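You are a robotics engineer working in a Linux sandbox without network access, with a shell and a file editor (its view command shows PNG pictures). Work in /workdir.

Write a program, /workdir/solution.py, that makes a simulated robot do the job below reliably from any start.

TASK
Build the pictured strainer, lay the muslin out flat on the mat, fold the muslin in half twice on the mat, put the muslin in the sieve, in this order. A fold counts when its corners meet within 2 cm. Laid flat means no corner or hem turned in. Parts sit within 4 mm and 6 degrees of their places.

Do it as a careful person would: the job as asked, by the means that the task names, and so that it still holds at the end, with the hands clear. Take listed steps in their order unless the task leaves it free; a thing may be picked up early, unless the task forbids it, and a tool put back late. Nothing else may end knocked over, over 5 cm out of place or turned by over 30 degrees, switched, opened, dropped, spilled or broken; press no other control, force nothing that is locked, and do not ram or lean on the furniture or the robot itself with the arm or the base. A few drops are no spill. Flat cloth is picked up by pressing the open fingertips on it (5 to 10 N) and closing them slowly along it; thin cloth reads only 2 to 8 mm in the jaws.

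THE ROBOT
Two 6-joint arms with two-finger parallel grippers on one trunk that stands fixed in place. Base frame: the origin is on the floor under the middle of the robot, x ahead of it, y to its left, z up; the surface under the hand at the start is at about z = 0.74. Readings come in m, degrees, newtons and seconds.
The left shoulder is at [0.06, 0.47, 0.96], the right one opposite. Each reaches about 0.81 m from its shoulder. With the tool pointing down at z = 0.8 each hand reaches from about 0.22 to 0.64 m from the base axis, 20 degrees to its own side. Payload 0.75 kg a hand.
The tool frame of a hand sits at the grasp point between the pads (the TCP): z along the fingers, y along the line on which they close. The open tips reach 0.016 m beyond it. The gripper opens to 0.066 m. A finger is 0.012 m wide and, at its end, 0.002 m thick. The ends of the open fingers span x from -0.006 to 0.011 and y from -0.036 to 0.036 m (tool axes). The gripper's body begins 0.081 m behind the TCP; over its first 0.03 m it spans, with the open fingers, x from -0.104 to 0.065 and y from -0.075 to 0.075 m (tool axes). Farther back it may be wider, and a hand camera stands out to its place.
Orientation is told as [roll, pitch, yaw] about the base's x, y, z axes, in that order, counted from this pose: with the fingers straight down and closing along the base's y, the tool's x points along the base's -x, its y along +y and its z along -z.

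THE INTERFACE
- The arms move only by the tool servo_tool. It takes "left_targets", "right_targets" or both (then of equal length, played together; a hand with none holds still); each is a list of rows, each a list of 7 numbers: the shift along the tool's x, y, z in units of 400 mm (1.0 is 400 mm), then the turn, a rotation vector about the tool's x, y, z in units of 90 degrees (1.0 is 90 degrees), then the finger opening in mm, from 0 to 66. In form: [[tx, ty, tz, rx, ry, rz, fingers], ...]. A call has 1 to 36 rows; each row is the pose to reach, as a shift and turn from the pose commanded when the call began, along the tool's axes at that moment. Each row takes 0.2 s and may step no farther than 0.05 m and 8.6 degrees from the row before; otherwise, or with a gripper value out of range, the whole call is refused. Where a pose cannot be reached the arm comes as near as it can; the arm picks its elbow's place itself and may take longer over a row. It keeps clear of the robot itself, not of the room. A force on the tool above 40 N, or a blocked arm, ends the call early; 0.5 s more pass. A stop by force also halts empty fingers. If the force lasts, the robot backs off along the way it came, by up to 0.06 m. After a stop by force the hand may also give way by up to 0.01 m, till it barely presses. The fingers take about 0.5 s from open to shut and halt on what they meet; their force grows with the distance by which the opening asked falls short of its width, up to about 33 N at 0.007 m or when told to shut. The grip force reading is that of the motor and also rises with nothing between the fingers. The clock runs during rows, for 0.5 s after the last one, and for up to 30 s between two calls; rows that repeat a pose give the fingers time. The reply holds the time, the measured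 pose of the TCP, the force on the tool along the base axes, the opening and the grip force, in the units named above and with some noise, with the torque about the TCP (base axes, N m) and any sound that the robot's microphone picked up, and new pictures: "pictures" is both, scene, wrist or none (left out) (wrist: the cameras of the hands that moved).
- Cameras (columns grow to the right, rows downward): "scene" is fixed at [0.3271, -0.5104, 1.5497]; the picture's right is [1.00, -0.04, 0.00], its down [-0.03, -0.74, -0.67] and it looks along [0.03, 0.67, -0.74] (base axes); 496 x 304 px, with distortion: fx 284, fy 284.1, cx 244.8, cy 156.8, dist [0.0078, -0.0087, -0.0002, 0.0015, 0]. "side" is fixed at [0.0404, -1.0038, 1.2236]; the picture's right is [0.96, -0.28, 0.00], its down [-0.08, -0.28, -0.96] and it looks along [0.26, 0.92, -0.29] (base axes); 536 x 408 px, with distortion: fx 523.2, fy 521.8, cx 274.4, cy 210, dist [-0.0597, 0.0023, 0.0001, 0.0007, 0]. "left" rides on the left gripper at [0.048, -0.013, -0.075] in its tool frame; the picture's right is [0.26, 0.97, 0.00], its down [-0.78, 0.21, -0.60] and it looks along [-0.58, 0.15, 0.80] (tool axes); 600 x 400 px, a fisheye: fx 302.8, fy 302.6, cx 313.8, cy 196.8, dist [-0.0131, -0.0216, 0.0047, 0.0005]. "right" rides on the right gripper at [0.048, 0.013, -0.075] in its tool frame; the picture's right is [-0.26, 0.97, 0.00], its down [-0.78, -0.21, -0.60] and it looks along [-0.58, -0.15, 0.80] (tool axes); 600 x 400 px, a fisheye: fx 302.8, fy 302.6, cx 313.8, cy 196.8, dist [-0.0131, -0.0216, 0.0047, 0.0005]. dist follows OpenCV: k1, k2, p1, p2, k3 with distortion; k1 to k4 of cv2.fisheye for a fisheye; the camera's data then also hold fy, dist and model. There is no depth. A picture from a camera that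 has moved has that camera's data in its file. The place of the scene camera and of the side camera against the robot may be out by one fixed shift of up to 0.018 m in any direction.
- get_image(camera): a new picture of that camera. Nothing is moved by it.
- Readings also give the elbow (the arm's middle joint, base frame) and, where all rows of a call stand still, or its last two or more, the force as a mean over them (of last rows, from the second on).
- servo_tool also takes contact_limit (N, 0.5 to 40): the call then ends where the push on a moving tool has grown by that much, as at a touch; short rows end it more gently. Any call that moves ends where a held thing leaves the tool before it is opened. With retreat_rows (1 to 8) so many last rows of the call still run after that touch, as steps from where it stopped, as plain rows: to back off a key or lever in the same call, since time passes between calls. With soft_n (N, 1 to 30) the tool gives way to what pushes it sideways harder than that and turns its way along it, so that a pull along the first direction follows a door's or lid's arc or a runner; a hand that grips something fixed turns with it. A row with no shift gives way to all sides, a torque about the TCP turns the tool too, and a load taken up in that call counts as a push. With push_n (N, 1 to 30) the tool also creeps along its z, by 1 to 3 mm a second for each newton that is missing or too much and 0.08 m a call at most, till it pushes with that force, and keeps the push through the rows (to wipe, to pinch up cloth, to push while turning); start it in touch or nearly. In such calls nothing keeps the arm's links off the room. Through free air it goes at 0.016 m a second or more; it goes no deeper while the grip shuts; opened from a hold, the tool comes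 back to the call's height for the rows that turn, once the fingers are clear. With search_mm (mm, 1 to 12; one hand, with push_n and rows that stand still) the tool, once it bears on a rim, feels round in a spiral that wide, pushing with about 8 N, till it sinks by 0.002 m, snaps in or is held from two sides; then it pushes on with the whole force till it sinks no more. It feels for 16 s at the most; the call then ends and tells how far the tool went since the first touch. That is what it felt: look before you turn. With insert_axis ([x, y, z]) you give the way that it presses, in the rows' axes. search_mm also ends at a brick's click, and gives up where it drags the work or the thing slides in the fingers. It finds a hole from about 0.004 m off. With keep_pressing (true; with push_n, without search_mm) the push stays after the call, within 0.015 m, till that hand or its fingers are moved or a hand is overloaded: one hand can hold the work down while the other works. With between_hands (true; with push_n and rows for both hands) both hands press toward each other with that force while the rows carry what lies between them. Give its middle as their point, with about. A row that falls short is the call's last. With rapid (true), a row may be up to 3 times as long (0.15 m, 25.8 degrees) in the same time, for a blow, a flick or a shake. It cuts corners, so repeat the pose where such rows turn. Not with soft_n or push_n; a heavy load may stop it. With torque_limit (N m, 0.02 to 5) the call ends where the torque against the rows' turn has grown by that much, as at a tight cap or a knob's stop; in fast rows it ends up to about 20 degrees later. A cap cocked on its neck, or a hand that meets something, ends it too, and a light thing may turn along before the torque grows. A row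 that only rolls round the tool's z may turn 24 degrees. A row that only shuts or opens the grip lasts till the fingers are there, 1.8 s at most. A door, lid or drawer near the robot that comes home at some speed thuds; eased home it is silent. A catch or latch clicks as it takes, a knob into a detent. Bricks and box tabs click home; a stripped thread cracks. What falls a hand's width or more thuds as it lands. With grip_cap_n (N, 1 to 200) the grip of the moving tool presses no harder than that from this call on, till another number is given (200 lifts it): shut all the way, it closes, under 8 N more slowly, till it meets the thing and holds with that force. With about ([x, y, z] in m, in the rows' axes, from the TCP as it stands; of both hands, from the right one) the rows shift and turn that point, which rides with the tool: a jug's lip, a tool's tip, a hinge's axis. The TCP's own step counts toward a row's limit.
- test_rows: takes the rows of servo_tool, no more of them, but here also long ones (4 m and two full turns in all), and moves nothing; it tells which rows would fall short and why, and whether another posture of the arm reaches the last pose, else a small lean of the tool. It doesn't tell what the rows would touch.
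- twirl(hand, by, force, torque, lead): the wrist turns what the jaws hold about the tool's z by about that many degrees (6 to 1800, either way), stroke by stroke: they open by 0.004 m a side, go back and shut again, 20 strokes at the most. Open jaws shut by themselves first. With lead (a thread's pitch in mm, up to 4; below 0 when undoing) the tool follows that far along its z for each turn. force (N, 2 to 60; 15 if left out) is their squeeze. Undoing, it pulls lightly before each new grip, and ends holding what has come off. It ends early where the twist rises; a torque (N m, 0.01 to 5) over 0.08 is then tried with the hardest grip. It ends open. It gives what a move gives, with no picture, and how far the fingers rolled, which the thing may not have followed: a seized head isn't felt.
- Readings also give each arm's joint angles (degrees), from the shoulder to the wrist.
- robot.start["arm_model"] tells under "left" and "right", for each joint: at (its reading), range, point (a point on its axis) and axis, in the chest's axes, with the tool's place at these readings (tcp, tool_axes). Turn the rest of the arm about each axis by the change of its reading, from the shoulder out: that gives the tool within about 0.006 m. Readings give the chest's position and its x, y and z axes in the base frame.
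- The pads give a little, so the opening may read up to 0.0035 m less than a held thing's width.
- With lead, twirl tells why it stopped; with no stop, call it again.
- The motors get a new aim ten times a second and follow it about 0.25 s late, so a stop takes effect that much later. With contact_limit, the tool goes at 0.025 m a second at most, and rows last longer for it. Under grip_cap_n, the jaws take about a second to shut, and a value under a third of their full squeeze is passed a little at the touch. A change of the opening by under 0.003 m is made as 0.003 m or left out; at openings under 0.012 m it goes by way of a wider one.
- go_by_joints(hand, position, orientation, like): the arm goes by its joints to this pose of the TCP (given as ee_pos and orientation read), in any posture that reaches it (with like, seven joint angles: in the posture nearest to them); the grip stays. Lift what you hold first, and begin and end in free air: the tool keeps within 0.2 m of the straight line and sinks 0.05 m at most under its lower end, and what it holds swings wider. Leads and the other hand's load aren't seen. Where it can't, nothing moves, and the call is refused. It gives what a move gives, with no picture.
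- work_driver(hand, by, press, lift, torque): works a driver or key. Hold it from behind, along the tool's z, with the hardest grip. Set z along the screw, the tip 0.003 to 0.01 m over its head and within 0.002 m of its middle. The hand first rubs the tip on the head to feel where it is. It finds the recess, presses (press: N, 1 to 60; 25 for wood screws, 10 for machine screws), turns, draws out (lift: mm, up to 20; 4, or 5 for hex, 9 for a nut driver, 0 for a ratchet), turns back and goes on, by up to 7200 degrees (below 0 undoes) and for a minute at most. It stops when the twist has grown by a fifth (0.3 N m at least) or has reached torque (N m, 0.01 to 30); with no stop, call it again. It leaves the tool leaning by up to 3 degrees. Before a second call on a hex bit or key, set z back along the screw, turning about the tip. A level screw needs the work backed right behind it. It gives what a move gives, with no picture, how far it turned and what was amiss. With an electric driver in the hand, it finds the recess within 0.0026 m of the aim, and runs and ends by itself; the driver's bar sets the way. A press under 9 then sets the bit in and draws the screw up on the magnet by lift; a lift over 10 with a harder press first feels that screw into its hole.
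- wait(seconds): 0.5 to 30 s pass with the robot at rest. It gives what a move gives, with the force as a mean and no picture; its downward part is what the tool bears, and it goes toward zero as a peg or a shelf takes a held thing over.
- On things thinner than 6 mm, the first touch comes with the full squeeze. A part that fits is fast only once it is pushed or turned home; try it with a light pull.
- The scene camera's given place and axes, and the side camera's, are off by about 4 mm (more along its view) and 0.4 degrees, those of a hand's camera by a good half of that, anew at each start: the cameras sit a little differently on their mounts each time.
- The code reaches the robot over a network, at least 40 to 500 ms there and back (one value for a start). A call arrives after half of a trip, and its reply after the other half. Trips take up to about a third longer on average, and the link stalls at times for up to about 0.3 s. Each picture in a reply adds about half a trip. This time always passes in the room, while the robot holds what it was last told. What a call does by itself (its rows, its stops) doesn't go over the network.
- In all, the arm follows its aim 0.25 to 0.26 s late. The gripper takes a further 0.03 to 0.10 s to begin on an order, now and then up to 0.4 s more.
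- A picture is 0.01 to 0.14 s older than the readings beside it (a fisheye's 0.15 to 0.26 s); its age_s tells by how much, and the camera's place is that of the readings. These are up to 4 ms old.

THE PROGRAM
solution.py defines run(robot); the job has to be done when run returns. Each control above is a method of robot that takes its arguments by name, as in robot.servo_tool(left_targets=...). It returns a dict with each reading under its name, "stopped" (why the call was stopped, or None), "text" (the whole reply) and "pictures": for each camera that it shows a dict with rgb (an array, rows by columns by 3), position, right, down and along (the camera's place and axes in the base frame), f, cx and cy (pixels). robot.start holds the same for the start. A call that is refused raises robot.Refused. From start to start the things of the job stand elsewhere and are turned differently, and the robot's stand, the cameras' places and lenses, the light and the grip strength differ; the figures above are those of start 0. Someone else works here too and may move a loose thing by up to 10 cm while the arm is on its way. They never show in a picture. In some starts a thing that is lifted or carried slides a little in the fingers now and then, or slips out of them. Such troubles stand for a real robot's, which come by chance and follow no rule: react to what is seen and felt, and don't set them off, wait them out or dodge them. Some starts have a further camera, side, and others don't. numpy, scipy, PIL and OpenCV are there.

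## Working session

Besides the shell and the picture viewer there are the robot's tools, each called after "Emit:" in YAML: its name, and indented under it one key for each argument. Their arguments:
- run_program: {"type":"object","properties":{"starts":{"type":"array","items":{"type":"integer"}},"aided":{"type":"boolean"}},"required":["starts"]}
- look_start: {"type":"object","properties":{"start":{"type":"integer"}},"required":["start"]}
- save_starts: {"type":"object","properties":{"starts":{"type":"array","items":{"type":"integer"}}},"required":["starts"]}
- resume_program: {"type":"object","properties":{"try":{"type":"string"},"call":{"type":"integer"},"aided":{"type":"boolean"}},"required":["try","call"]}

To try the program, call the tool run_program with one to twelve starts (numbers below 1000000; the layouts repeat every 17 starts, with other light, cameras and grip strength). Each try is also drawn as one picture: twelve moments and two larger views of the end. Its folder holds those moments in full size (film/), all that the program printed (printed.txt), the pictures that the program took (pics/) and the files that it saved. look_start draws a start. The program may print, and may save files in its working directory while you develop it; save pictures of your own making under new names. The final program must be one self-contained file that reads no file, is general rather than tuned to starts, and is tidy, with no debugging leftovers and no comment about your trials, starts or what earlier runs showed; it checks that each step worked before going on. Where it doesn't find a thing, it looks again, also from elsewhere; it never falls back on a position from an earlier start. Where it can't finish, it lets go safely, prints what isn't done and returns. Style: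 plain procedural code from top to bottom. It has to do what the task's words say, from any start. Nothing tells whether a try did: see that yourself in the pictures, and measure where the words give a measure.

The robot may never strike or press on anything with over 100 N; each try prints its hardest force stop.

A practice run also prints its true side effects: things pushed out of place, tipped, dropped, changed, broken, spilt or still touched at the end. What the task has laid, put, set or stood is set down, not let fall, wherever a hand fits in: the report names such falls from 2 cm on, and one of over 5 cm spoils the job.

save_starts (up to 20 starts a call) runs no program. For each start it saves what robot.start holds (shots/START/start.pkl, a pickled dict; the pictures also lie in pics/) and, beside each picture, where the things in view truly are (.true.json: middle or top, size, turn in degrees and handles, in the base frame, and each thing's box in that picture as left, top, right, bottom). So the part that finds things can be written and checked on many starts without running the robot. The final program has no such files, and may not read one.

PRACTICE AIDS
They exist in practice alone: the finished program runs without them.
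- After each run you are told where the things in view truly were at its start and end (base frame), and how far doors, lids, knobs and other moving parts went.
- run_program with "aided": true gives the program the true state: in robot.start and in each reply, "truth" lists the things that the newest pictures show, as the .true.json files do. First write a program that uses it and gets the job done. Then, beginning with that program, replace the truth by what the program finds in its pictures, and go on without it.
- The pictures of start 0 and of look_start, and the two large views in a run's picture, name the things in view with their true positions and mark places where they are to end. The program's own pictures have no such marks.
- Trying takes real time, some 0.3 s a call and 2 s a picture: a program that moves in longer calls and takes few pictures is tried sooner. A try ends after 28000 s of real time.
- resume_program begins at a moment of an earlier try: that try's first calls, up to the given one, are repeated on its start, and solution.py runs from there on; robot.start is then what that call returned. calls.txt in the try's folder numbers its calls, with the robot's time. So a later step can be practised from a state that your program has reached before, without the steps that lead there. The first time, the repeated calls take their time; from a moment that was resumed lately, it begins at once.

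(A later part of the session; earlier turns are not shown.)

```bash
cd /workdir && cat src/60_cloth.py src/65_handle.py
```

```text
# ---------------------------------------------------------------- seeing the muslin

SIDE = 0.24


def cloth_cells(w, view):
    """Which cells show muslin in this view, and which can be judged at all."""
    colour, seen = overhead(without_surroundings(w, view), MAT_TOP + 0.001)
    mat = place_of(w, "mat")
    on_mat, off_mat = covered(mat, MAT_HALF - 0.005, MAT_HALF - 0.005), ~covered(mat, MAT_HALF + 0.005, MAT_HALF + 0.005)
    red, blueness = colour[..., 0], colour[..., 2] - colour[..., 0]
    if (seen & off_mat).sum() < 200:
        blue, table_red = 60.0, 180.0
    else:
        blue = np.percentile(blueness[seen & off_mat], 65)
        table_red = np.median(red[seen & off_mat & (blueness > 0.6 * blue)])
    dark = table_red / 1.36
    if (seen & on_mat).sum() > 2000:
        dark = min(np.percentile(red[seen & on_mat], 15) * 1.05, dark * 1.15)
    white = np.percentile(red[seen], 99.5) if seen.any() else 255.0
    pale = blueness < 0.42 * blue
    bright = red > dark + max(0.4 * (white - dark), 0.2 * dark)
    cloth = np.where(on_mat, bright, pale & np.where(off_mat, red > 0.6 * dark, bright))
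    arm = cv2.dilate((red < 0.6 * dark).astype(np.uint8), disc(2)) > 0
    beside = MAP_XY[..., 1] < w["cloth_limit"]
    return cloth, seen & ~arm & beside & (on_mat | (table_red < 232) & (MAP_XY[..., 0] > TABLE_EDGE))


def find_cloth(w, views):
    """The muslin's outline as all these views agree on it, or None."""
    votes = [cloth_cells(w, view) for view in views]
    judged = np.any([seen for _, seen in votes], 0)
    mask = tidy(np.all([cloth | ~seen for cloth, seen in votes], 0) & judged)
    for area, points in patches(mask):
        cells = tuple(np.round((points - MAP_START) / CELL).astype(int).T)
        cut = cv2.dilate(np.pad(~judged, 1, constant_values=True).astype(np.uint8), disc(3))[1:-1, 1:-1][cells] > 0
        if 0.08 < area / SIDE ** 2 < 1.25 and cut.mean() < 0.45 and np.ptp(points, axis=0).max() < 1.6 * SIDE:
            return {"outline": evenly(points), "share": area / SIDE ** 2, "cut": points[cut],
                    "middle": np.r_[middle_of(points), MAT_TOP]}
    return None


def middle_of(points):
    moments = cv2.moments(points.astype(np.float32))
    return np.array([moments["m10"], moments["m01"]]) / moments["m00"]


def evenly(points, step=0.002):
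    """A closed outline, smoothed and cut into equal steps."""
    points = sum(np.roll(points, k, 0) for k in (-1, 0, 1)) / 3
    closed = np.vstack([points, points[:1]])
    length = np.r_[0, np.cumsum(np.linalg.norm(np.diff(closed, axis=0), axis=1))]
    return np.stack([np.interp(np.arange(0, length[-1], step), length, closed[:, k]) for k in (0, 1)], 1)


def fit_line(points):
    """A point on the best line, its direction along the points' order, and their scatter about it."""
    middle = points.mean(0)
    _, sizes, axes = np.linalg.svd(points - middle, full_matrices=False)
    return middle, axes[0] * np.sign(axes[0] @ (points[-1] - points[0])), sizes[1] / np.sqrt(len(points))


def cross2(a, b):
    return a[..., 0] * b[..., 1] - a[..., 1] * b[..., 0]


def jutting_points(cloth):
    """The places where the outline juts out, each with the way into the cloth and how much it is like a true corner."""
    outline, found = cloth["outline"], []
    before, after = unit(outline - np.roll(outline, 9, 0)), unit(np.roll(outline, -9, 0) - outline)
    turn = np.arctan2(cross2(before, after), (before * after).sum(1))
    for k in np.flatnonzero((turn > 0.45) & (turn >= np.max([np.roll(turn, k) for k in range(-9, 10)], 0))):
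        if len(cloth["cut"]) and np.linalg.norm(cloth["cut"] - outline[k], axis=1).min() < 0.008:
            continue
        _, first, rough_first = fit_line(np.roll(outline, -k, 0)[-20:-2])
        _, second, rough_second = fit_line(np.roll(outline, -k, 0)[3:21])
        angle = np.arctan2(cross2(first, second), first @ second)
        likeness = np.exp(-((angle - np.pi / 2) / 0.4) ** 2 - (max(rough_first, rough_second) / 0.003) ** 2
                          - (max(angle - turn[k], 0) / 0.5) ** 2)
        found.append({"point": np.r_[outline[k], MAT_TOP], "inward": bearing(after[k] - before[k] + second - first),
                      "turn": turn[k], "likeness": likeness, "index": k})
    return found


def four_sides(cloth):
    """The corners of the four-sided figure that fits the outline best, counter-clockwise, and the outline's worst miss."""
    outline = cloth["outline"]
    corners = cv2.boxPoints(cv2.minAreaRect(outline.astype(np.float32))).astype(float)
    corners = corners if cross2(corners[1] - corners[0], corners[2] - corners[1]) > 0 else corners[::-1]
    for _ in range(2):
        sides = np.roll(corners, -1, 0) - corners
        depth = cross2(unit(sides), outline[:, None] - corners)
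        along = ((outline[:, None] - corners) * sides).sum(2) / (sides ** 2).sum(1)
        lines = []
        for k in range(4):
            own = (np.abs(depth).argmin(1) == k) & (np.abs(along[:, k] - 0.5) < 0.4)
            if own.sum() < 8:
                return corners, 1.0
            lines.append(fit_line(outline[own][np.argsort(along[own, k])])[:2])
        corners = np.array([a + u * cross2(b - a, v) / cross2(u, v) for (a, u), (b, v) in zip(lines[-1:] + lines, lines)])
    depth = cross2(unit(np.roll(corners, -1, 0) - corners), outline[:, None] - corners)
    missing = np.linalg.norm(outline[:, None] - corners, axis=2).min(0)
    return corners, max(np.abs(depth.min(1)).max(), 0.7 * missing.max())


def corner_gaps(cloth):
    """The corners of the whole square that fits the outline best, and how far the outline falls short of each."""
    corners = four_sides(cloth)[0]
    spokes = ((corners - corners.mean(0)) @ [1, 1j] * (-1j) ** np.arange(4)).sum()
    ideal = (SIDE + 0.002) / np.sqrt(2) * spokes / abs(spokes) * 1j ** np.arange(4)
    ideal = np.c_[corners.mean(0) + np.c_[ideal.real, ideal.imag], np.full(4, MAT_TOP)]
    return ideal, np.array([max(-depth_in(cloth, corner), 0.0) for corner in ideal])


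def side_lengths(corners):
    return np.linalg.norm(np.roll(corners, -1, 0) - corners, axis=1)


def depth_in(cloth, point):
    """How far a point lies inside the muslin's outline."""
    return cv2.pointPolygonTest(1000 * cloth["outline"].astype(np.float32), (1000 * point[0], 1000 * point[1]), True) / 1000


def on_mat_by(w, point):
    """How far a point lies inside the mat's edge."""
    return MAT_HALF - np.abs(apply(inv(place_of(w, "mat")), [point[0], point[1], MAT_TOP])[:2]).max()


def corners_of(cloth):
    return np.c_[four_sides(cloth)[0], np.full(4, MAT_TOP)]


def bluntness(cloth):
    """How far the outline falls short of each corner of its own four-sided figure."""
    return np.array([max(-depth_in(cloth, corner), 0.0) for corner in corners_of(cloth)])


def lies_flat(cloth, slack):
    """Whether the outline is the muslin's whole square, with no corner short or blunt."""
    return (cloth["share"] > 1.03 - 4 * slack and side_lengths(corners_of(cloth)).min() > SIDE - 0.007
            and corner_gaps(cloth)[1].max() < 0.0115 + slack and bluntness(cloth).max() < 0.0105 + slack)


def has_folds(cloth, count):
    """Whether the outline is that of the muslin folded in half once, or twice."""
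    corners, miss = four_sides(cloth)
    over = np.sort(side_lengths(corners)) - (SIDE / 2, SIDE / 2, SIDE / count, SIDE / count)
    return (miss < 0.015 and cloth["share"] < 0.5 ** count + 0.036
            and bool(np.all((over > -0.016) & (over < (0.011, 0.011, 0.021, 0.021)))))


def look_at_cloth(w, target):
    """Find the muslin near the target, with both cameras if both hands reach there."""
    views, mat_seen = [], on_mat_by(w, target) < 0
    loosen(w, "mat", 0.004, 0.025)
    for turn, distance in ((1.75, 0.42), (0.2, 0.38), (-1.0, 0.38)):
        poses = {hand: watch_pose(w, hand, target, -SIDES[hand] * turn, distance, 0.42 if turn > 1 else 0.0) for hand in HANDS}
        if turn < 1 or target[1] < -0.15 or poses["left"] is None:
            poses["left"] = park(w, "left")
        if poses["right"] is None:
            poses["right"] = park(w, "right")
        new = watch(w, poses)
        views += new
        mat_seen = any([observe(w, view, "mat", mat_shape) for view in new]) or mat_seen
        if not mat_seen and len(views) > 1:
            mat_seen = locate(w, "mat", views, MAT_TOP, 0.0004)
        cloth = find_cloth(w, views)
        if cloth is not None and len(cloth["cut"]) < 8:
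            break
        if cloth is not None:
            target = cloth["middle"]
    return cloth


def search_cloth(w):
    """Find the muslin: on the mat or where the hands last left it, else anywhere on the free part of the table."""
    mat = place_of(w, "mat")[:3, 3]
    beside = [np.r_[x, y, MAT_TOP] for x, y in ((0.52, -0.22), (0.34, -0.26), (0.46, -0.46), (0.6, 0.02))]
    first = [mat] if w["on_mat"] else []
    for target in first + beside + [mat]:
        cloth = look_at_cloth(w, target)
        if cloth is not None:
            w["on_mat"] = on_mat_by(w, cloth["middle"]) > -0.04
            print("seen", round(cloth["share"], 3), four_sides(cloth)[1], side_lengths(four_sides(cloth)[0]), "gaps", (corner_gaps(cloth)[1] * 1e3).round(), (bluntness(cloth) * 1e3).round(), len(cloth["cut"])); cloth_state(w, "seen")  # DEV
            return cloth
    raise GiveUp("cannot find the muslin")


# ---------------------------------------------------------------- laying the muslin out

IRON = 2.5
DEEP_RIDGE = (0.028, 0.066, 0.047, 0.0)


def is_near(jut, points):
    return float(any(np.linalg.norm((jut["point"] - point)[:2]) < 0.05 for point in points))


def trail_route(w, hand, T):
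    """Poses that lift the muslin from the pinch at T and trail it down across the mat, toward the hand's side; or None."""
    along, yaw = np.array([0.0, SIDES[hand], 0.0]), split_turn(w[hand], T)[2]
    for nearer in np.arange(0.0, 0.1, 0.015):
        middle = place_of(w, "mat")[:3, 3] + [-0.6 * nearer, -0.025, 0.0]
        points = [tip_of(T) + UP * 0.25, middle + (nearer - 0.13) * along + UP * (0.35 - nearer),
                  middle + (nearer - 0.13) * along + UP * (0.27 - nearer), middle + 0.09 * along + UP * 0.05,
                  middle + 0.12 * along + UP * 0.006]
        route = [hold_pose(w, hand, point, yaw) for point in points]
        if all(step is not None for step in route):
            return route
    return None


def trail_out(w, grasp, route):
    """Pinch the muslin with one hand, and take it along its trail route."""
    hand = grasp["hand"]
    if pinch(w, {hand: grasp}):
        carry(w, {hand: route}, 0.035)
        w.update(held_at=[], missed_at=[], on_mat=True, folded_twice=False)
        let_go(w, {hand: np.array([0.0, SIDES[hand], 0.0])})


def draw_out(w, cloth):
    """Lift the muslin by its loose corner if it is folded, else by the tip that hung lowest, and lay it out over the mat."""
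    style, last = (DEEP_RIDGE, -20.0) if w["folded_twice"] else (SCOOP, 8.0)
    options = [(jut["turn"] + 2 * jut["likeness"] - 0.3 * (grasp["cost"] + skew ** 2) - is_near(jut, w["missed_at"])
                + last * np.linalg.norm(jut["point"] - w["let_go_at"]) * w["on_mat"] + w["chance"].uniform(0, 0.2), grasp)
               for hand in HANDS for jut in jutting_points(cloth) for skew in (0.0, 0.5, -0.5)
               for grasp in edge_grasps(w, hand, cloth, jut["point"], heading(jut["inward"] + skew), style)]
    for _, grasp in sorted(options, key=lambda option: -option[0]):
        route = trail_route(w, grasp["hand"], grasp["held"])
        if route is not None:
            trail_out(w, grasp, route)
            return
    w["folded_twice"] = False


def lay_frame(w):
    """Where the muslin is to lie: on the mat, turned and shifted a little toward where the hands reach its corners best."""
    mat = place_of(w, "mat")
    yaw = wrap(yaw_of(mat), np.pi / 2)
    turn = np.clip(0.4 * yaw, -0.14, 0.14)
    return upright(*mat[:3, 3], yaw - turn) @ pose(p=[0.0, 0.1 * abs(turn) - 0.017, 0.0])


def lay_route(w, hand, plan, grasp, width, run_up=0.0):
    """A hand's poses from holding the muslin up, `width` from the other hand, to having trailed it down; or None."""
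    inset = abs(cross2(plan["span"], tip_of(grasp["held"]) - plan["pair"][hand]["point"]))
    end = SIDE / 2 - min(inset, 0.025) if plan["hem"] else 0.07
    across = min(width / 2, 0.116) - (hand == "right") * width
    yaw = split_turn(w[hand], grasp["held"])[2] + plan["swing"]
    route = [hold_pose(w, hand, apply(lay_frame(w), [plan["way"] * (end - behind), across, height]), yaw)
             for behind, height in ((0.27 + run_up, 0.27), (0.235 + run_up, 0.19), (0.065 + run_up / 2, 0.045), (0.0, 0.003))]
    if any(T is None or abs(split_turn(w[hand], T)[2] - yaw) > 1 for T in route):
        return None
    return route if not run_up or tip_of(route[0])[0] > TABLE_EDGE - 0.027 else None


def plan_spread(w, cloth, pair, hem):
    """How both hands pinch these two points and lay the muslin down, the same side up; or None."""
    span = pair["left"]["point"] - pair["right"]["point"]
    plan = {"pair": pair, "hem": hem, "span": unit(span), "swing": wrap(yaw_of(lay_frame(w)) + np.pi / 2 - bearing(span)),
            "way": np.sign(cross2(span, cloth["middle"] - pair["right"]["point"]))}
    options = {hand: [dict(grasp, cost=grasp["cost"] + 2 * (skew - 0.4) ** 2) for skew in (0.4, -0.4, 0.0, 0.8, 1.2, 1.57)
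                      for grasp in edge_grasps(w, hand, cloth, pair[hand]["point"], -SIDES[hand] * heading(
                          bearing(span) - SIDES[hand] * plan["way"] * skew), pair[hand]["style"])] for hand in HANDS}
    tried = 0
    for both in sorted(((a, b) for a in options["left"] for b in options["right"]), key=lambda p: p[0]["cost"] + p[1]["cost"]):
        grasps = dict(zip(HANDS, both))
        held = {hand: grasp["held"] for hand, grasp in grasps.items()}
        if any(grasp.get("useless") for grasp in both) or clearance(w, held) < 0.006:
            continue
        width = np.linalg.norm(tip_of(held["left"]) - tip_of(held["right"]))
        routes = {hand: lay_route(w, hand, plan, grasps[hand], width) for hand in HANDS}
        for hand in HANDS:
            grasps[hand]["useless"] = routes[hand] is None
        if all(routes.values()):
            routes = {hand: [raised(held[hand], 0.17)] + routes[hand] for hand in HANDS}
            if tightest(w, held, routes) > 0.003:
                return dict(plan, grasps=grasps, routes=routes, cost=both[0]["cost"] + both[1]["cost"] + 0.5 * plan["swing"] ** 2)
            tried += 1
            if tried > 4:
                break
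    return None


def choose_spread(w, cloth):
    """The plan for the two points of the outline that are most like the ends of one hem, or None."""
    juts, outline, pairs = jutting_points(cloth), cloth["outline"], []
    for jut in juts:
        layered = 0.36 < cloth["share"] < 0.65 and len(w["held_at"]) and not is_near(jut, w["held_at"])
        jut["style"] = RIDGE if layered else SCOOP
    for first in juts:
        for second in juts:
            span = second["point"] - first["point"]
            length, count = np.linalg.norm(span), (second["index"] - first["index"]) % len(outline)
            if length < 0.15 or count > len(outline) / 2:
                continue
            bulge = np.abs(cross2(unit(span), np.roll(outline, -first["index"], 0)[:count] - first["point"][:2])).max()
            hem = bulge < 0.018 and 0.19 < length < 0.262
            again = is_near(first, w["held_at"]) * is_near(second, w["held_at"])
            score = (first["likeness"] + second["likeness"] + 0.3 * (first["turn"] + second["turn"])
                     + 4 * length - 3 * (length > 0.27) + hem * (1 + 2 * max(first["likeness"], second["likeness"]))
                     - 4 * again - 0.7 * (is_near(first, w["missed_at"]) + is_near(second, w["missed_at"]))
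                     + w["chance"].uniform(0, 0.2))
            if hem and cloth["share"] > 0.8:
                score += 3 * np.exp(-(min(length - SIDE, 0) / 0.012) ** 2)
                score += 3.4 * again * (cloth["share"] > 0.93 and not w["same_hem"])
            pairs += [(score, dict(zip(HANDS, pair)), hem) for pair in ((first, second), (second, first))
                      if pair[0]["point"][1] - pair[1]["point"][1] > -0.06]
    best = None
    for score, pair, hem in sorted(pairs, key=lambda pair: -pair[0]):
        if best is not None and score < best["score"]:
            break
        plan = plan_spread(w, cloth, pair, hem)
        if plan is not None and (best is None or score - 0.3 * plan["cost"] > best["score"]):
            best = dict(plan, score=score - 0.3 * plan["cost"])
    return best


def hands_apart(w):
    return np.linalg.norm(tip_of(tool(w, "left")) - tip_of(tool(w, "right")))


def draw_taut(w, poses, step, most):
    """Move the hands apart from these poses until they lag, or are as far apart as the muslin allows."""
    along = tip_of(poses["left"]) - tip_of(poses["right"])
    for extra in np.arange(step, most - np.linalg.norm(along) + step / 2, step):
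        move_hands(w, {hand: [shifted(poses[hand], SIDES[hand] * unit(along) * extra / 2)] for hand in HANDS}, step=0.012)
        lag = np.linalg.norm(along) + extra - hands_apart(w)
        print("stretch", round(hands_apart(w), 4), round(lag * 1e3, 1), w["left"]["opening"], w["right"]["opening"])  # DEV
        if lag > 0.007 or not all(holds_cloth(w, hand) for hand in HANDS):
            break


def spread_out(w, cloth, plan):
    """Lift the muslin with both hands, draw it taut, and trail it down on the mat."""
    grasps, routes = plan["grasps"], plan["routes"]
    if not pinch(w, grasps):
        return
    held = carry(w, {hand: routes[hand][:2] for hand in HANDS}, 0.035)
    if held:
        draw_taut(w, {hand: routes[hand][1] for hand in HANDS}, 0.014 if plan["hem"] else 0.022,
                  SIDE - 0.008 if cloth["share"] > 0.75 else 1.15 * SIDE)
        plan["hem"] = hands_apart(w) < SIDE + 0.005 and (plan["hem"] or hands_apart(w) > 0.18)
        for run_up in (0.07, 0.05, 0.03, 0.0) if plan["hem"] else (0.0,):
            taut = {hand: lay_route(w, hand, plan, grasps[hand], hands_apart(w) - 0.004, run_up) for hand in HANDS}
            if all(taut.values()) and tightest(w, {hand: tool(w, hand) for hand in HANDS}, taut) > 0:
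                routes = taut
                print("drag", run_up)  # DEV
                break
    cloth_state(w, "hanging")  # DEV
    held = carry(w, {hand: routes[hand][-4:] for hand in HANDS}, 0.024)
    cloth_state(w, "down")  # DEV
    w.update(same_hem=all(is_near(jut, w["held_at"]) for jut in plan["pair"].values()), missed_at=[],
             held_at=[tip_of(tool(w, hand)) for hand in HANDS])
    let_go(w, {hand: -rot(UP * plan["swing"]) @ grasps[hand]["way"] for hand in HANDS}, 0.036, IRON * held,
           {hand: routes[hand][-1] for hand in HANDS})


def draw_corners_out(w, cloth, corners, short):
    """Draw the muslin out to those of these four corners that are marked as short."""
    sides, drags = unit(np.roll(corners, -1, 0) - corners), []
    for corner, inward in zip(corners[short], unit(sides - np.roll(sides, 1, 0))[short]):
        edge = np.r_[min(cloth["outline"], key=lambda point: np.linalg.norm(point - corner[:2])), MAT_TOP]
        drags.append((edge + 0.012 * inward, corner - edge - 0.006 * inward, inward))
    print("mend", [(d[0][:2].round(3), (d[1][:2] * 1e3).round()) for d in drags])  # DEV
    drag(w, drags)


def lay_anew(w, cloth, two_handed):
    """Lift the muslin and lay it down again: with both hands if that is wanted and they can take it, else with one."""
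    in_reach = cloth["middle"][1] > place_of(w, "mat")[1, 3] - 0.2
    plan = choose_spread(w, cloth) if two_handed and in_reach and not w["folded_twice"] else None
    if plan: print("plan", round(plan["score"], 1), plan["hem"], plan["way"], round(plan["swing"], 1))  # DEV
    if plan:
        spread_out(w, cloth, plan)
    else:
        draw_out(w, cloth)


def lay_flat(w):
    """Work on the muslin until it lies flat on the mat, and give its outline."""
    drawn, near_misses = False, 0
    for _ in range(40):
        cloth = search_cloth(w)
        corners, gaps = corner_gaps(cloth)
        on_mat = min(on_mat_by(w, corner) for corner in corners) > -0.01
        if on_mat and lies_flat(cloth, 0.0 if near_misses < 3 else 0.003):
            return cloth
        drawn = not drawn and on_mat and cloth["share"] > 0.985 and gaps.max() < 0.025
        if drawn:
            draw_corners_out(w, cloth, corners, gaps > min(0.007, gaps.max() - 0.001))
            continue
        near_misses += cloth["share"] > 0.8
        lay_anew(w, cloth, cloth["share"] <= 0.8 or near_misses % 8 > 0)
    raise GiveUp("the muslin does not lie flat")
```

```bash
cd /workdir && cat k1.py; cat show.sh; cat hooks.py; cat t23.py; cat t24.py; cat mk; cat devc.py | head -120
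```

```text
"""corner scoops and end scoops: geometry against which layers came up"""
import re,glob,sys,numpy as np
num=lambda s:[float(x) for x in re.findall(r'-?\d+\.?\d*(?:e-?\d+)?',s)]
def f2(l):
    out=[]
    for p in l.split('|')[:4]:
        p=re.sub(r'.*[LU][12]','',p);out.append([float(p[:4]),float(p[4:8]),float(p[8:11])])
    return np.array(out)
kind=sys.argv[1]
for d in sorted(glob.glob('runs/04*')):
    try:L=open(d+'/log.txt').read().split('\n')
    except: continue
    last=None;on=False
    for i,l in enumerate(L):
        t=l.split('] ',1)[-1]
        if t.startswith(kind+' ('): on=True;pr=sh=None;pre=last
        if t.startswith('F2 before'): pre=f2(t)
        if t.startswith('pressed') and on: pr=t
        if t.startswith('shut') and on: sh=t
        if t.startswith('F2 '):
            last=f2(t)
            if t.startswith('F2 lifted') and on and pr:
                on=False;p=num(pr);s=num(sh);z=last[:,2]+np.r_[0,0,0,0]
                yaw=np.radians(p[-1]);lean=np.array(p[-3:-1]);tilt=lean@[np.cos(yaw),np.sin(yaw)];pitch=lean@[-np.sin(yaw),np.cos(yaw)]
                up=''.join('#' if v>40 else '.' for v in z)
                print(d[5:8],d[-2:],up,'tab %2.0f low %.1f'%(p[1]*1e3,p[3]*1e3),'tilt %3.0f pitch %3.0f yaw %4.0f'%(tilt,pitch,p[-1]),'pz %4.1f sz %4.1f op %.1f'%(p[6],s[3],s[0]*1e3),'L2z %2.0f'%pre[0,2],' '.join('(%3.0f%4.0f%3.0f)'%tuple(v) for v in (pre[1:] if kind=='carry' else pre[2:]-pre[3]*[1,1,0])), '' if kind=='carry' else 'lifted d (%3.0f%4.0f)'%tuple((last[2]-last[3])[:2]))
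r=$1; shift; for k in "$@"; do echo "== $k"; grep -E "FLAT|SIDE|F0|F1 (seen|dragged|trued)|\] lower [0-9]|overhang|\] turn |F2 (lifted|released|dragged|laid|end|before)|zone|\] carry|in sieve|FOLDED|AGAIN|SERVED|GIVEUP|\] lifted" runs/${r}_start$k/log.txt | sed -n '/FLAT/,$p' | sed -e 's/| lower .*//' -e 's/\[(.left.*//' -e 's/\[(.right.*//' | cut -c1-130 | sed -e 's/^\[ *[0-9]* *\([0-9]*\)\.[0-9]\]/\1/' -e 's/  */ /g'; done

def begin_fold(w, n, way, extra):
    if w.get("true_corners") is None: w["_n"] = 0; return
    c = w["true_corners"].copy(); o = np.argsort(c @ way); w["_n"], w["_way"], w["_c0"] = n, way, c
    if n == 1:
        print("SIDE", extra); w["_up"], w["_low"] = (sorted(p, key=lambda i: -c[i, 1]) for p in (o[2:], o[:2]))
        print("F0 upper z", (c[w["_up"], 2] * 1e3 - 744).round(), "lower z", (c[w["_low"], 2] * 1e3 - 744).round(), "hems", np.linalg.norm(c[w["_up"][0]] - c[w["_up"][1]]).round(3), np.linalg.norm(c[w["_low"][0]] - c[w["_low"][1]]).round(3), "open", w["open"])
    else:
        w["_goal"] = extra; pairs_state(w, "before")
def ends_state(w, ends):
    if w.get("_n"): print("lower est-true", [((ends[h]["corner"] - w["true_corners"][i]) @ np.c_[ends[h]["way"], ends[h]["aside"]] * 1e3).round() for h, i in zip(HANDS, w["_low"])])
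def pairs_state(w, tag):
    c = w["true_corners"]; way = w["_way"]; I = lambda v: "%4.0f%4.0f%3.0f" % tuple(v * 1e3); flat = lambda p: p * [1, 1, 0] + UP * .744
    up, low = w["_up"], w["_low"]
    if w["_n"] == 1:
        ac = np.cross(UP, way); ac *= np.sign(ac[1])
        print("F1 %-9s" % tag, " | ".join(I(np.array([way, s * ac, UP]) @ (c[u] - flat(c[l]))) + " lz%3.0f d%3.0f" % (c[l, 2] * 1e3 - 744, np.linalg.norm(c[u] - c[l]) * 1e3) for u, l, s in zip(up, low, (1, -1))), "| lower", c[low, :2].tolist(), "%.3f" % np.linalg.norm(c[low[0]] - c[low[1]]))
    else:
        r = int(way[1] < 0); ac = np.cross(UP, way); F = np.array([way, ac * np.sign(ac @ w["open_side"]), UP]); o = flat(c[low[r]])
        d = np.linalg.norm(c[:, None] - c[None], axis=2).max(); d2 = np.linalg.norm(c[:, None, :2] - c[None, :, :2], axis=2).max()
        print("F2 %-9s L2%s | U2%s | U1%s | L1%s | spread %.0f planar %.0f" % (tag, I(F @ (c[low[r]] - w["_goal"])), I(F @ (c[up[r]] - o)), I(F @ (c[up[1 - r]] - o)), I(F @ (c[low[1 - r]] - o)), d * 1e3, d2 * 1e3))
_cloth_state = cloth_state
def cloth_state(w, tag=""):
    if "truth" not in w["reply"]: return
    w.setdefault("true_corners", None); c = _cloth_state(w, tag)
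    if w.get("_n"): pairs_state(w, tag)
    return c
def corner_map(w, view, end):
    N = 180; g = np.stack(np.meshgrid(np.linspace(.045, -.045, N), np.linspace(-.045, .045, N), indexing="ij"), -1)
    P = end["corner"] + g[..., :1] * end["way"] + g[..., 1:] * end["aside"]; v = dict(view, camera=camera_pose(w, view))
    uv = pixels(v, P.reshape(-1, 3)).reshape(N, N, 2).astype(np.float32); im = cv2.remap(v["rgb"], uv[..., 0], uv[..., 1], cv2.INTER_CUBIC).astype(float)
    im = np.ascontiguousarray((255 * np.clip(im / np.percentile(im[..., 0], 97), 0, 1.03) ** 2.5 / 1.1).astype(np.uint8))
    U = lambda p: (int(((p - end["corner"]) @ end["aside"] + .045) * 2000), int((.045 - (p - end["corner"]) @ end["way"]) * 2000))
    cv2.drawMarker(im, (90, 90), (0, 200, 0), cv2.MARKER_CROSS, 9); cv2.circle(im, U(beyond(end, *foremost_corner(end))), 3, (255, 0, 0), 1)
    for t in truth(w, "muslin"):
        for i, p in enumerate(t["own_corners"]): cv2.drawMarker(im, U(np.array(p)), (255, 0, 255) if i in w["_up"] else (0, 90, 255), cv2.MARKER_TILTED_CROSS, 7)
    cv2.putText(im, "%d %s F%d" % (len(_LOG), view["hand"][0], w.get("_n", 0)), (3, 12), 0, .4, (255, 255, 0), 1); _SHOTS.append(im)
    cv2.imwrite("corners.png", np.hstack(_SHOTS[-12:])[..., ::-1])
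def sieve_pat(w, T, way):
    T = shifted(T, .012 * way + .006 * UP); come_over(w, {"left": raised(T, .01)}, {"left": [0.]}); touch_down(w, {"left": T}); rise(w, ["left"], .07); cloth_state(w, "patted")
_search = search_cloth
def search_cloth(w):
    c = _search(w); checkpoint(w, "seen")
    if _NOW["t"] > w.get("_until", 1e9) - 170 * (w.get("_n", 0) == 0) and w.get("_n", 0) < 2: raise GiveUp("LATE")
    return c
_lay_flat = lay_flat
def lay_flat(w):
    w["_n"] = 0; return _lay_flat(w)

def run(robot):
    w = aided_start(robot); w["_until"] = 680; sv = w["true_sieve"]
    assume(w, "sieve", upright(*sv["centre"][:2], sv["centre"][2] + .017, rad(sv["yaw"])), .002, .0004, .02)
    home = place_of(w, "mat")[:3, 3]
    try:
        serve_muslin(w); print("SERVED")
        if _NOW["t"] < 420:
            fetch_from_sieve(w, look_into_sieve(w)[0]); w["_until"] = 700; serve_muslin(w); print("SERVED")
    except GiveUp as e: print("GIVEUP", e)
    if not w["left to do"]: restore_mat(w, home + [.025, -.025, 0] * np.array(w["var"] % 2))
    stand_clear(w)

_new_world = new_world
def new_world(robot):
    w = _new_world(robot); w["_until"] = 1130; w["true_corners"] = None
    return w
_turn_to_mat = turn_to_mat
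def turn_to_mat(w):
    print("BUILT"); _turn_to_mat(w)
#!/bin/bash
cat src/[1-8]*.py devc.py "$@" dev.py > solution.py && python3 -c "import ast;ast.parse(open('solution.py').read())"

LAYOUT = {(0.409, 0.009): 0, (0.404, 0.049): 1, (0.41, 0.046): 2, (0.428, 0.028): 3, (0.417, 0.051): 4, (0.396, 0.011): 5, (0.397, 0.057): 6, (0.42, 0.081): 7, (0.381, 0.051): 8, (0.424, 0.059): 9, (0.388, 0.019): 10, (0.423, 0.035): 11, (0.439, 0.06): 12, (0.403, 0.031): 13, (0.408, 0.027): 14, (0.409, 0.026): 15, (0.433, 0.051): 16}
rad = np.radians
def truth(w, name):
    return [t for t in w["reply"].get("truth", []) if t["name"] == name and "centre" in t]
MAT_SHAPE = lambda e: silhouette(rectangle(.15, .15, 0, BLUER, .01), .004, e)
def cloth_state(w, tag=""):
    for t in truth(w, "muslin"):
        c = np.array(t["own_corners"]); w["true_corners"] = c; w["open"] = t.get("lies_open")
        print("  cloth", tag, t["own_corners"], t.get("lies_open"), t.get("top_z"), np.linalg.norm(c - np.roll(c, -1, 0), axis=1).round(3))
        return c
    print("  cloth", tag, "not in view"); return w["true_corners"]

def show_map(w, views, cloth, tr=(), box=(.18, .7, -.36, .26)):
    col = np.zeros(MAP_XY.shape[:2] + (3,)); n = np.zeros(MAP_XY.shape[:2])
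    for v in views:
        c, s = overhead(v, .745); col += c * s[..., None]; n += s
    im = np.ascontiguousarray((col / np.maximum(n, 1)[..., None]).clip(0, 255).astype(np.uint8))
    P = lambda p: tuple(np.round((np.asarray(p[:2]) - MAP_START) / CELL).astype(int)[::-1].tolist())
    if cloth:
        for p in cloth['outline']: cv2.circle(im, P(p), 0, (255, 0, 0))
        for j in jutting_points(cloth):
            cv2.line(im, P(j['point']), P(j['point'] + .02 * heading(j['inward'])), (0, 160, 0), 1); cv2.circle(im, P(j['point']), int(2 + 6 * j['likeness']), (0, 160, 0), 1)
    for t in tr:
        if t['name'] == 'muslin':
            for c in t['own_corners']: cv2.drawMarker(im, P(c), (255, 0, 255), cv2.MARKER_TILTED_CROSS, 7)
    w["_map"] = (im, P, box, "%.2f" % cloth['share'] if cloth else '-')
def save_map(w, marks=(), text=""):
    im, P, box, t = w.pop("_map"); im = im.copy()
    for p in marks: cv2.line(im, P(p[0]), P(p[1]), (0, 0, 255), 5)
    a, b = P([box[0], box[2]]), P([box[1], box[3]])
    im = np.ascontiguousarray(im[a[1]:b[1], a[0]:b[0]][::-1, ::-1]); cv2.putText(im, "%d: %s %s" % (len(_LOG), t, text), (4, 18), 0, .55, (255, 0, 0), 2)
    cv2.imwrite("map_%03d.png" % len(_LOG), im[..., ::-1])
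_find_cloth = find_cloth
def find_cloth(w, views):
    c = _find_cloth(w, views); show_map(w, views, c, w["reply"].get("truth", [])); return c
_pinch = pinch
def pinch(w, grasps, again=True):
    if "_map" in w: save_map(w, [[apply(g["pose"], TIP + [0, s * opening_for(g) / 2000, 0]) for s in (-1, 1)] for g in grasps.values()])
    r = _pinch(w, grasps, again); cloth_state(w, "pinched"); return r
def checkpoint(w, tag):
    print("checkpoint", tag); _pickle.dump({k: v for k, v in w.items() if k not in ("robot", "reply", "_map", "last_fit")}, open("ck_%03d.pkl" % len(_LOG), "wb"))
def aided_start(robot):
    w = new_world(robot); w["chance"] = np.random.default_rng(int(robot.start["left_ee_pos"][0] * 1e4)); w["true_corners"] = None
    mat, base = truth(w, "mat")[0], truth(w, "strainer base")[0]; sv = [t for t in truth(w, "sieve") if t["centre"][2] > .75][0]; w["var"] = LAYOUT[tuple(mat["centre"][:2])]
    for hand in HANDS: reset_aim(w, hand)
    assume(w, "mat", upright(*mat["centre"][:2], .744, wrap(rad(mat["yaw"]), np.pi / 2)), .0004, .0004, .005)
    w["blocks"]["strainer"] = (upright(*base["centre"][:2], .868, rad(base["yaw"])), .122, .096)
    w["blocks"]["sieve0"] = (upright(*base["centre"][:2], .892, rad(base["yaw"])), .088, .088)
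    m = place_of(w, "mat")[:3, 3]; w["cloth_limit"] = base["centre"][1] - .125
    for v in watch(w, {h: watch_pose(w, h, m, SIDES[h] * 1.0, .33, .55) for h in HANDS}): observe(w, v, "mat", mat_shape)
    for v in watch(w, {h: watch_pose(w, h, m, -SIDES[h] * 1.75, .4, .42) for h in HANDS}): observe(w, v, "mat", mat_shape)
    feel_height(w, {h: hold_pose(w, h, apply(lay_frame(w), [-.03, SIDES[h] * .1, 0]), yaw_of(lay_frame(w))) for h in HANDS}, MAT_TOP)
    w["held_at"] = []; w["missed_at"] = []; w["true_sieve"] = sv
    return w

def resumed(robot, path):
    w = _pickle.load(open("/workdir/runs/" + path, "rb")); w["robot"] = robot; take_readings(w, robot.start)
    for h in HANDS: reset_aim(w, h)
    return w
_SHOTS = []
def snap(w, hand, point, tag, size=70, view=None):
    v = view or look(w, hand); u = pixels(v, np.array(point))
    im = cv2.resize(cv2.getRectSubPix(v["rgb"], (2 * size, 2 * size), tuple(map(float, u))), (220, 220), interpolation=cv2.INTER_CUBIC)
    im = np.ascontiguousarray((255 * (im[::-1, ::-1] / 255.) ** 1.5).astype(np.uint8)); cv2.putText(im, tag, (3, 14), 0, .5, (255, 0, 0), 1); _SHOTS.append(im)
    M = np.zeros((220 * ((len(_SHOTS) + 7) // 8), 1760, 3), np.uint8)
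    for k, i in enumerate(_SHOTS): M[k // 8 * 220:k // 8 * 220 + 220, k % 8 * 220:k % 8 * 220 + 220] = i
    cv2.imwrite("snaps.png", M[..., ::-1])

def variant():
    import os
    for k in range(99):
        try: os.close(os.open("/workdir/lock/%d" % k, os.O_CREAT | os.O_EXCL)); print("variant", k, _time.time()); return k
        except FileExistsError: pass

def see(w, target):
    cloth = look_at_cloth(w, target); cloth_state(w, "seen %.2f" % cloth["share"])
    corners, miss = four_sides(cloth); gaps = corner_gaps(cloth)[1]
    print("quad", miss, side_lengths(corners), "gaps", (gaps * 1e3).round())
    return cloth, corners, miss, gaps

TRUE_NAME = {"base": "strainer base", "dish": "drip dish", "can": "catch can", "hopper": "tin hopper", "sieve": "sieve", "mat": "mat", **dict.fromkeys(POSTS, "strainer post")}
def part_state(w, name, tag, held=None):
    T = tool(w, "left") @ held if held is not None else place_of(w, name); th = THINGS[name]
    c = apply(T, [0, 0, (th["above"] - th["below"]) / 2]); b = truth(w, "strainer base"); ts = truth(w, TRUE_NAME[name])
    if not ts: print("  true", name, tag, "not in view"); return
    t = min(ts, key=lambda t: np.linalg.norm(t["centre"] - c))
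    if b: w["true_base"] = b[0]
    b = w["true_base"]; B = upright(*b["centre"][:2], .756, rad(b["yaw"])); own = place_of(w, "base"); own = upright(*own[:3, 3], yaw_of(B) + wrap(yaw_of(own) - yaw_of(B), np.pi))
    print("  true", name, tag, "in base", (apply(inv(B), t["centre"]) * 1e3).round(1), "yaw", wrap(rad(t["yaw"] - b["yaw"]), th["period"] or 7).round(3), "tilt", t.get("tilt"), "believed", (apply(inv(own), c) * 1e3).round(1), "tilt", np.degrees(np.arccos(min(T[2, 2], 1))).round(1), "base", b["centre"], b["yaw"])
```

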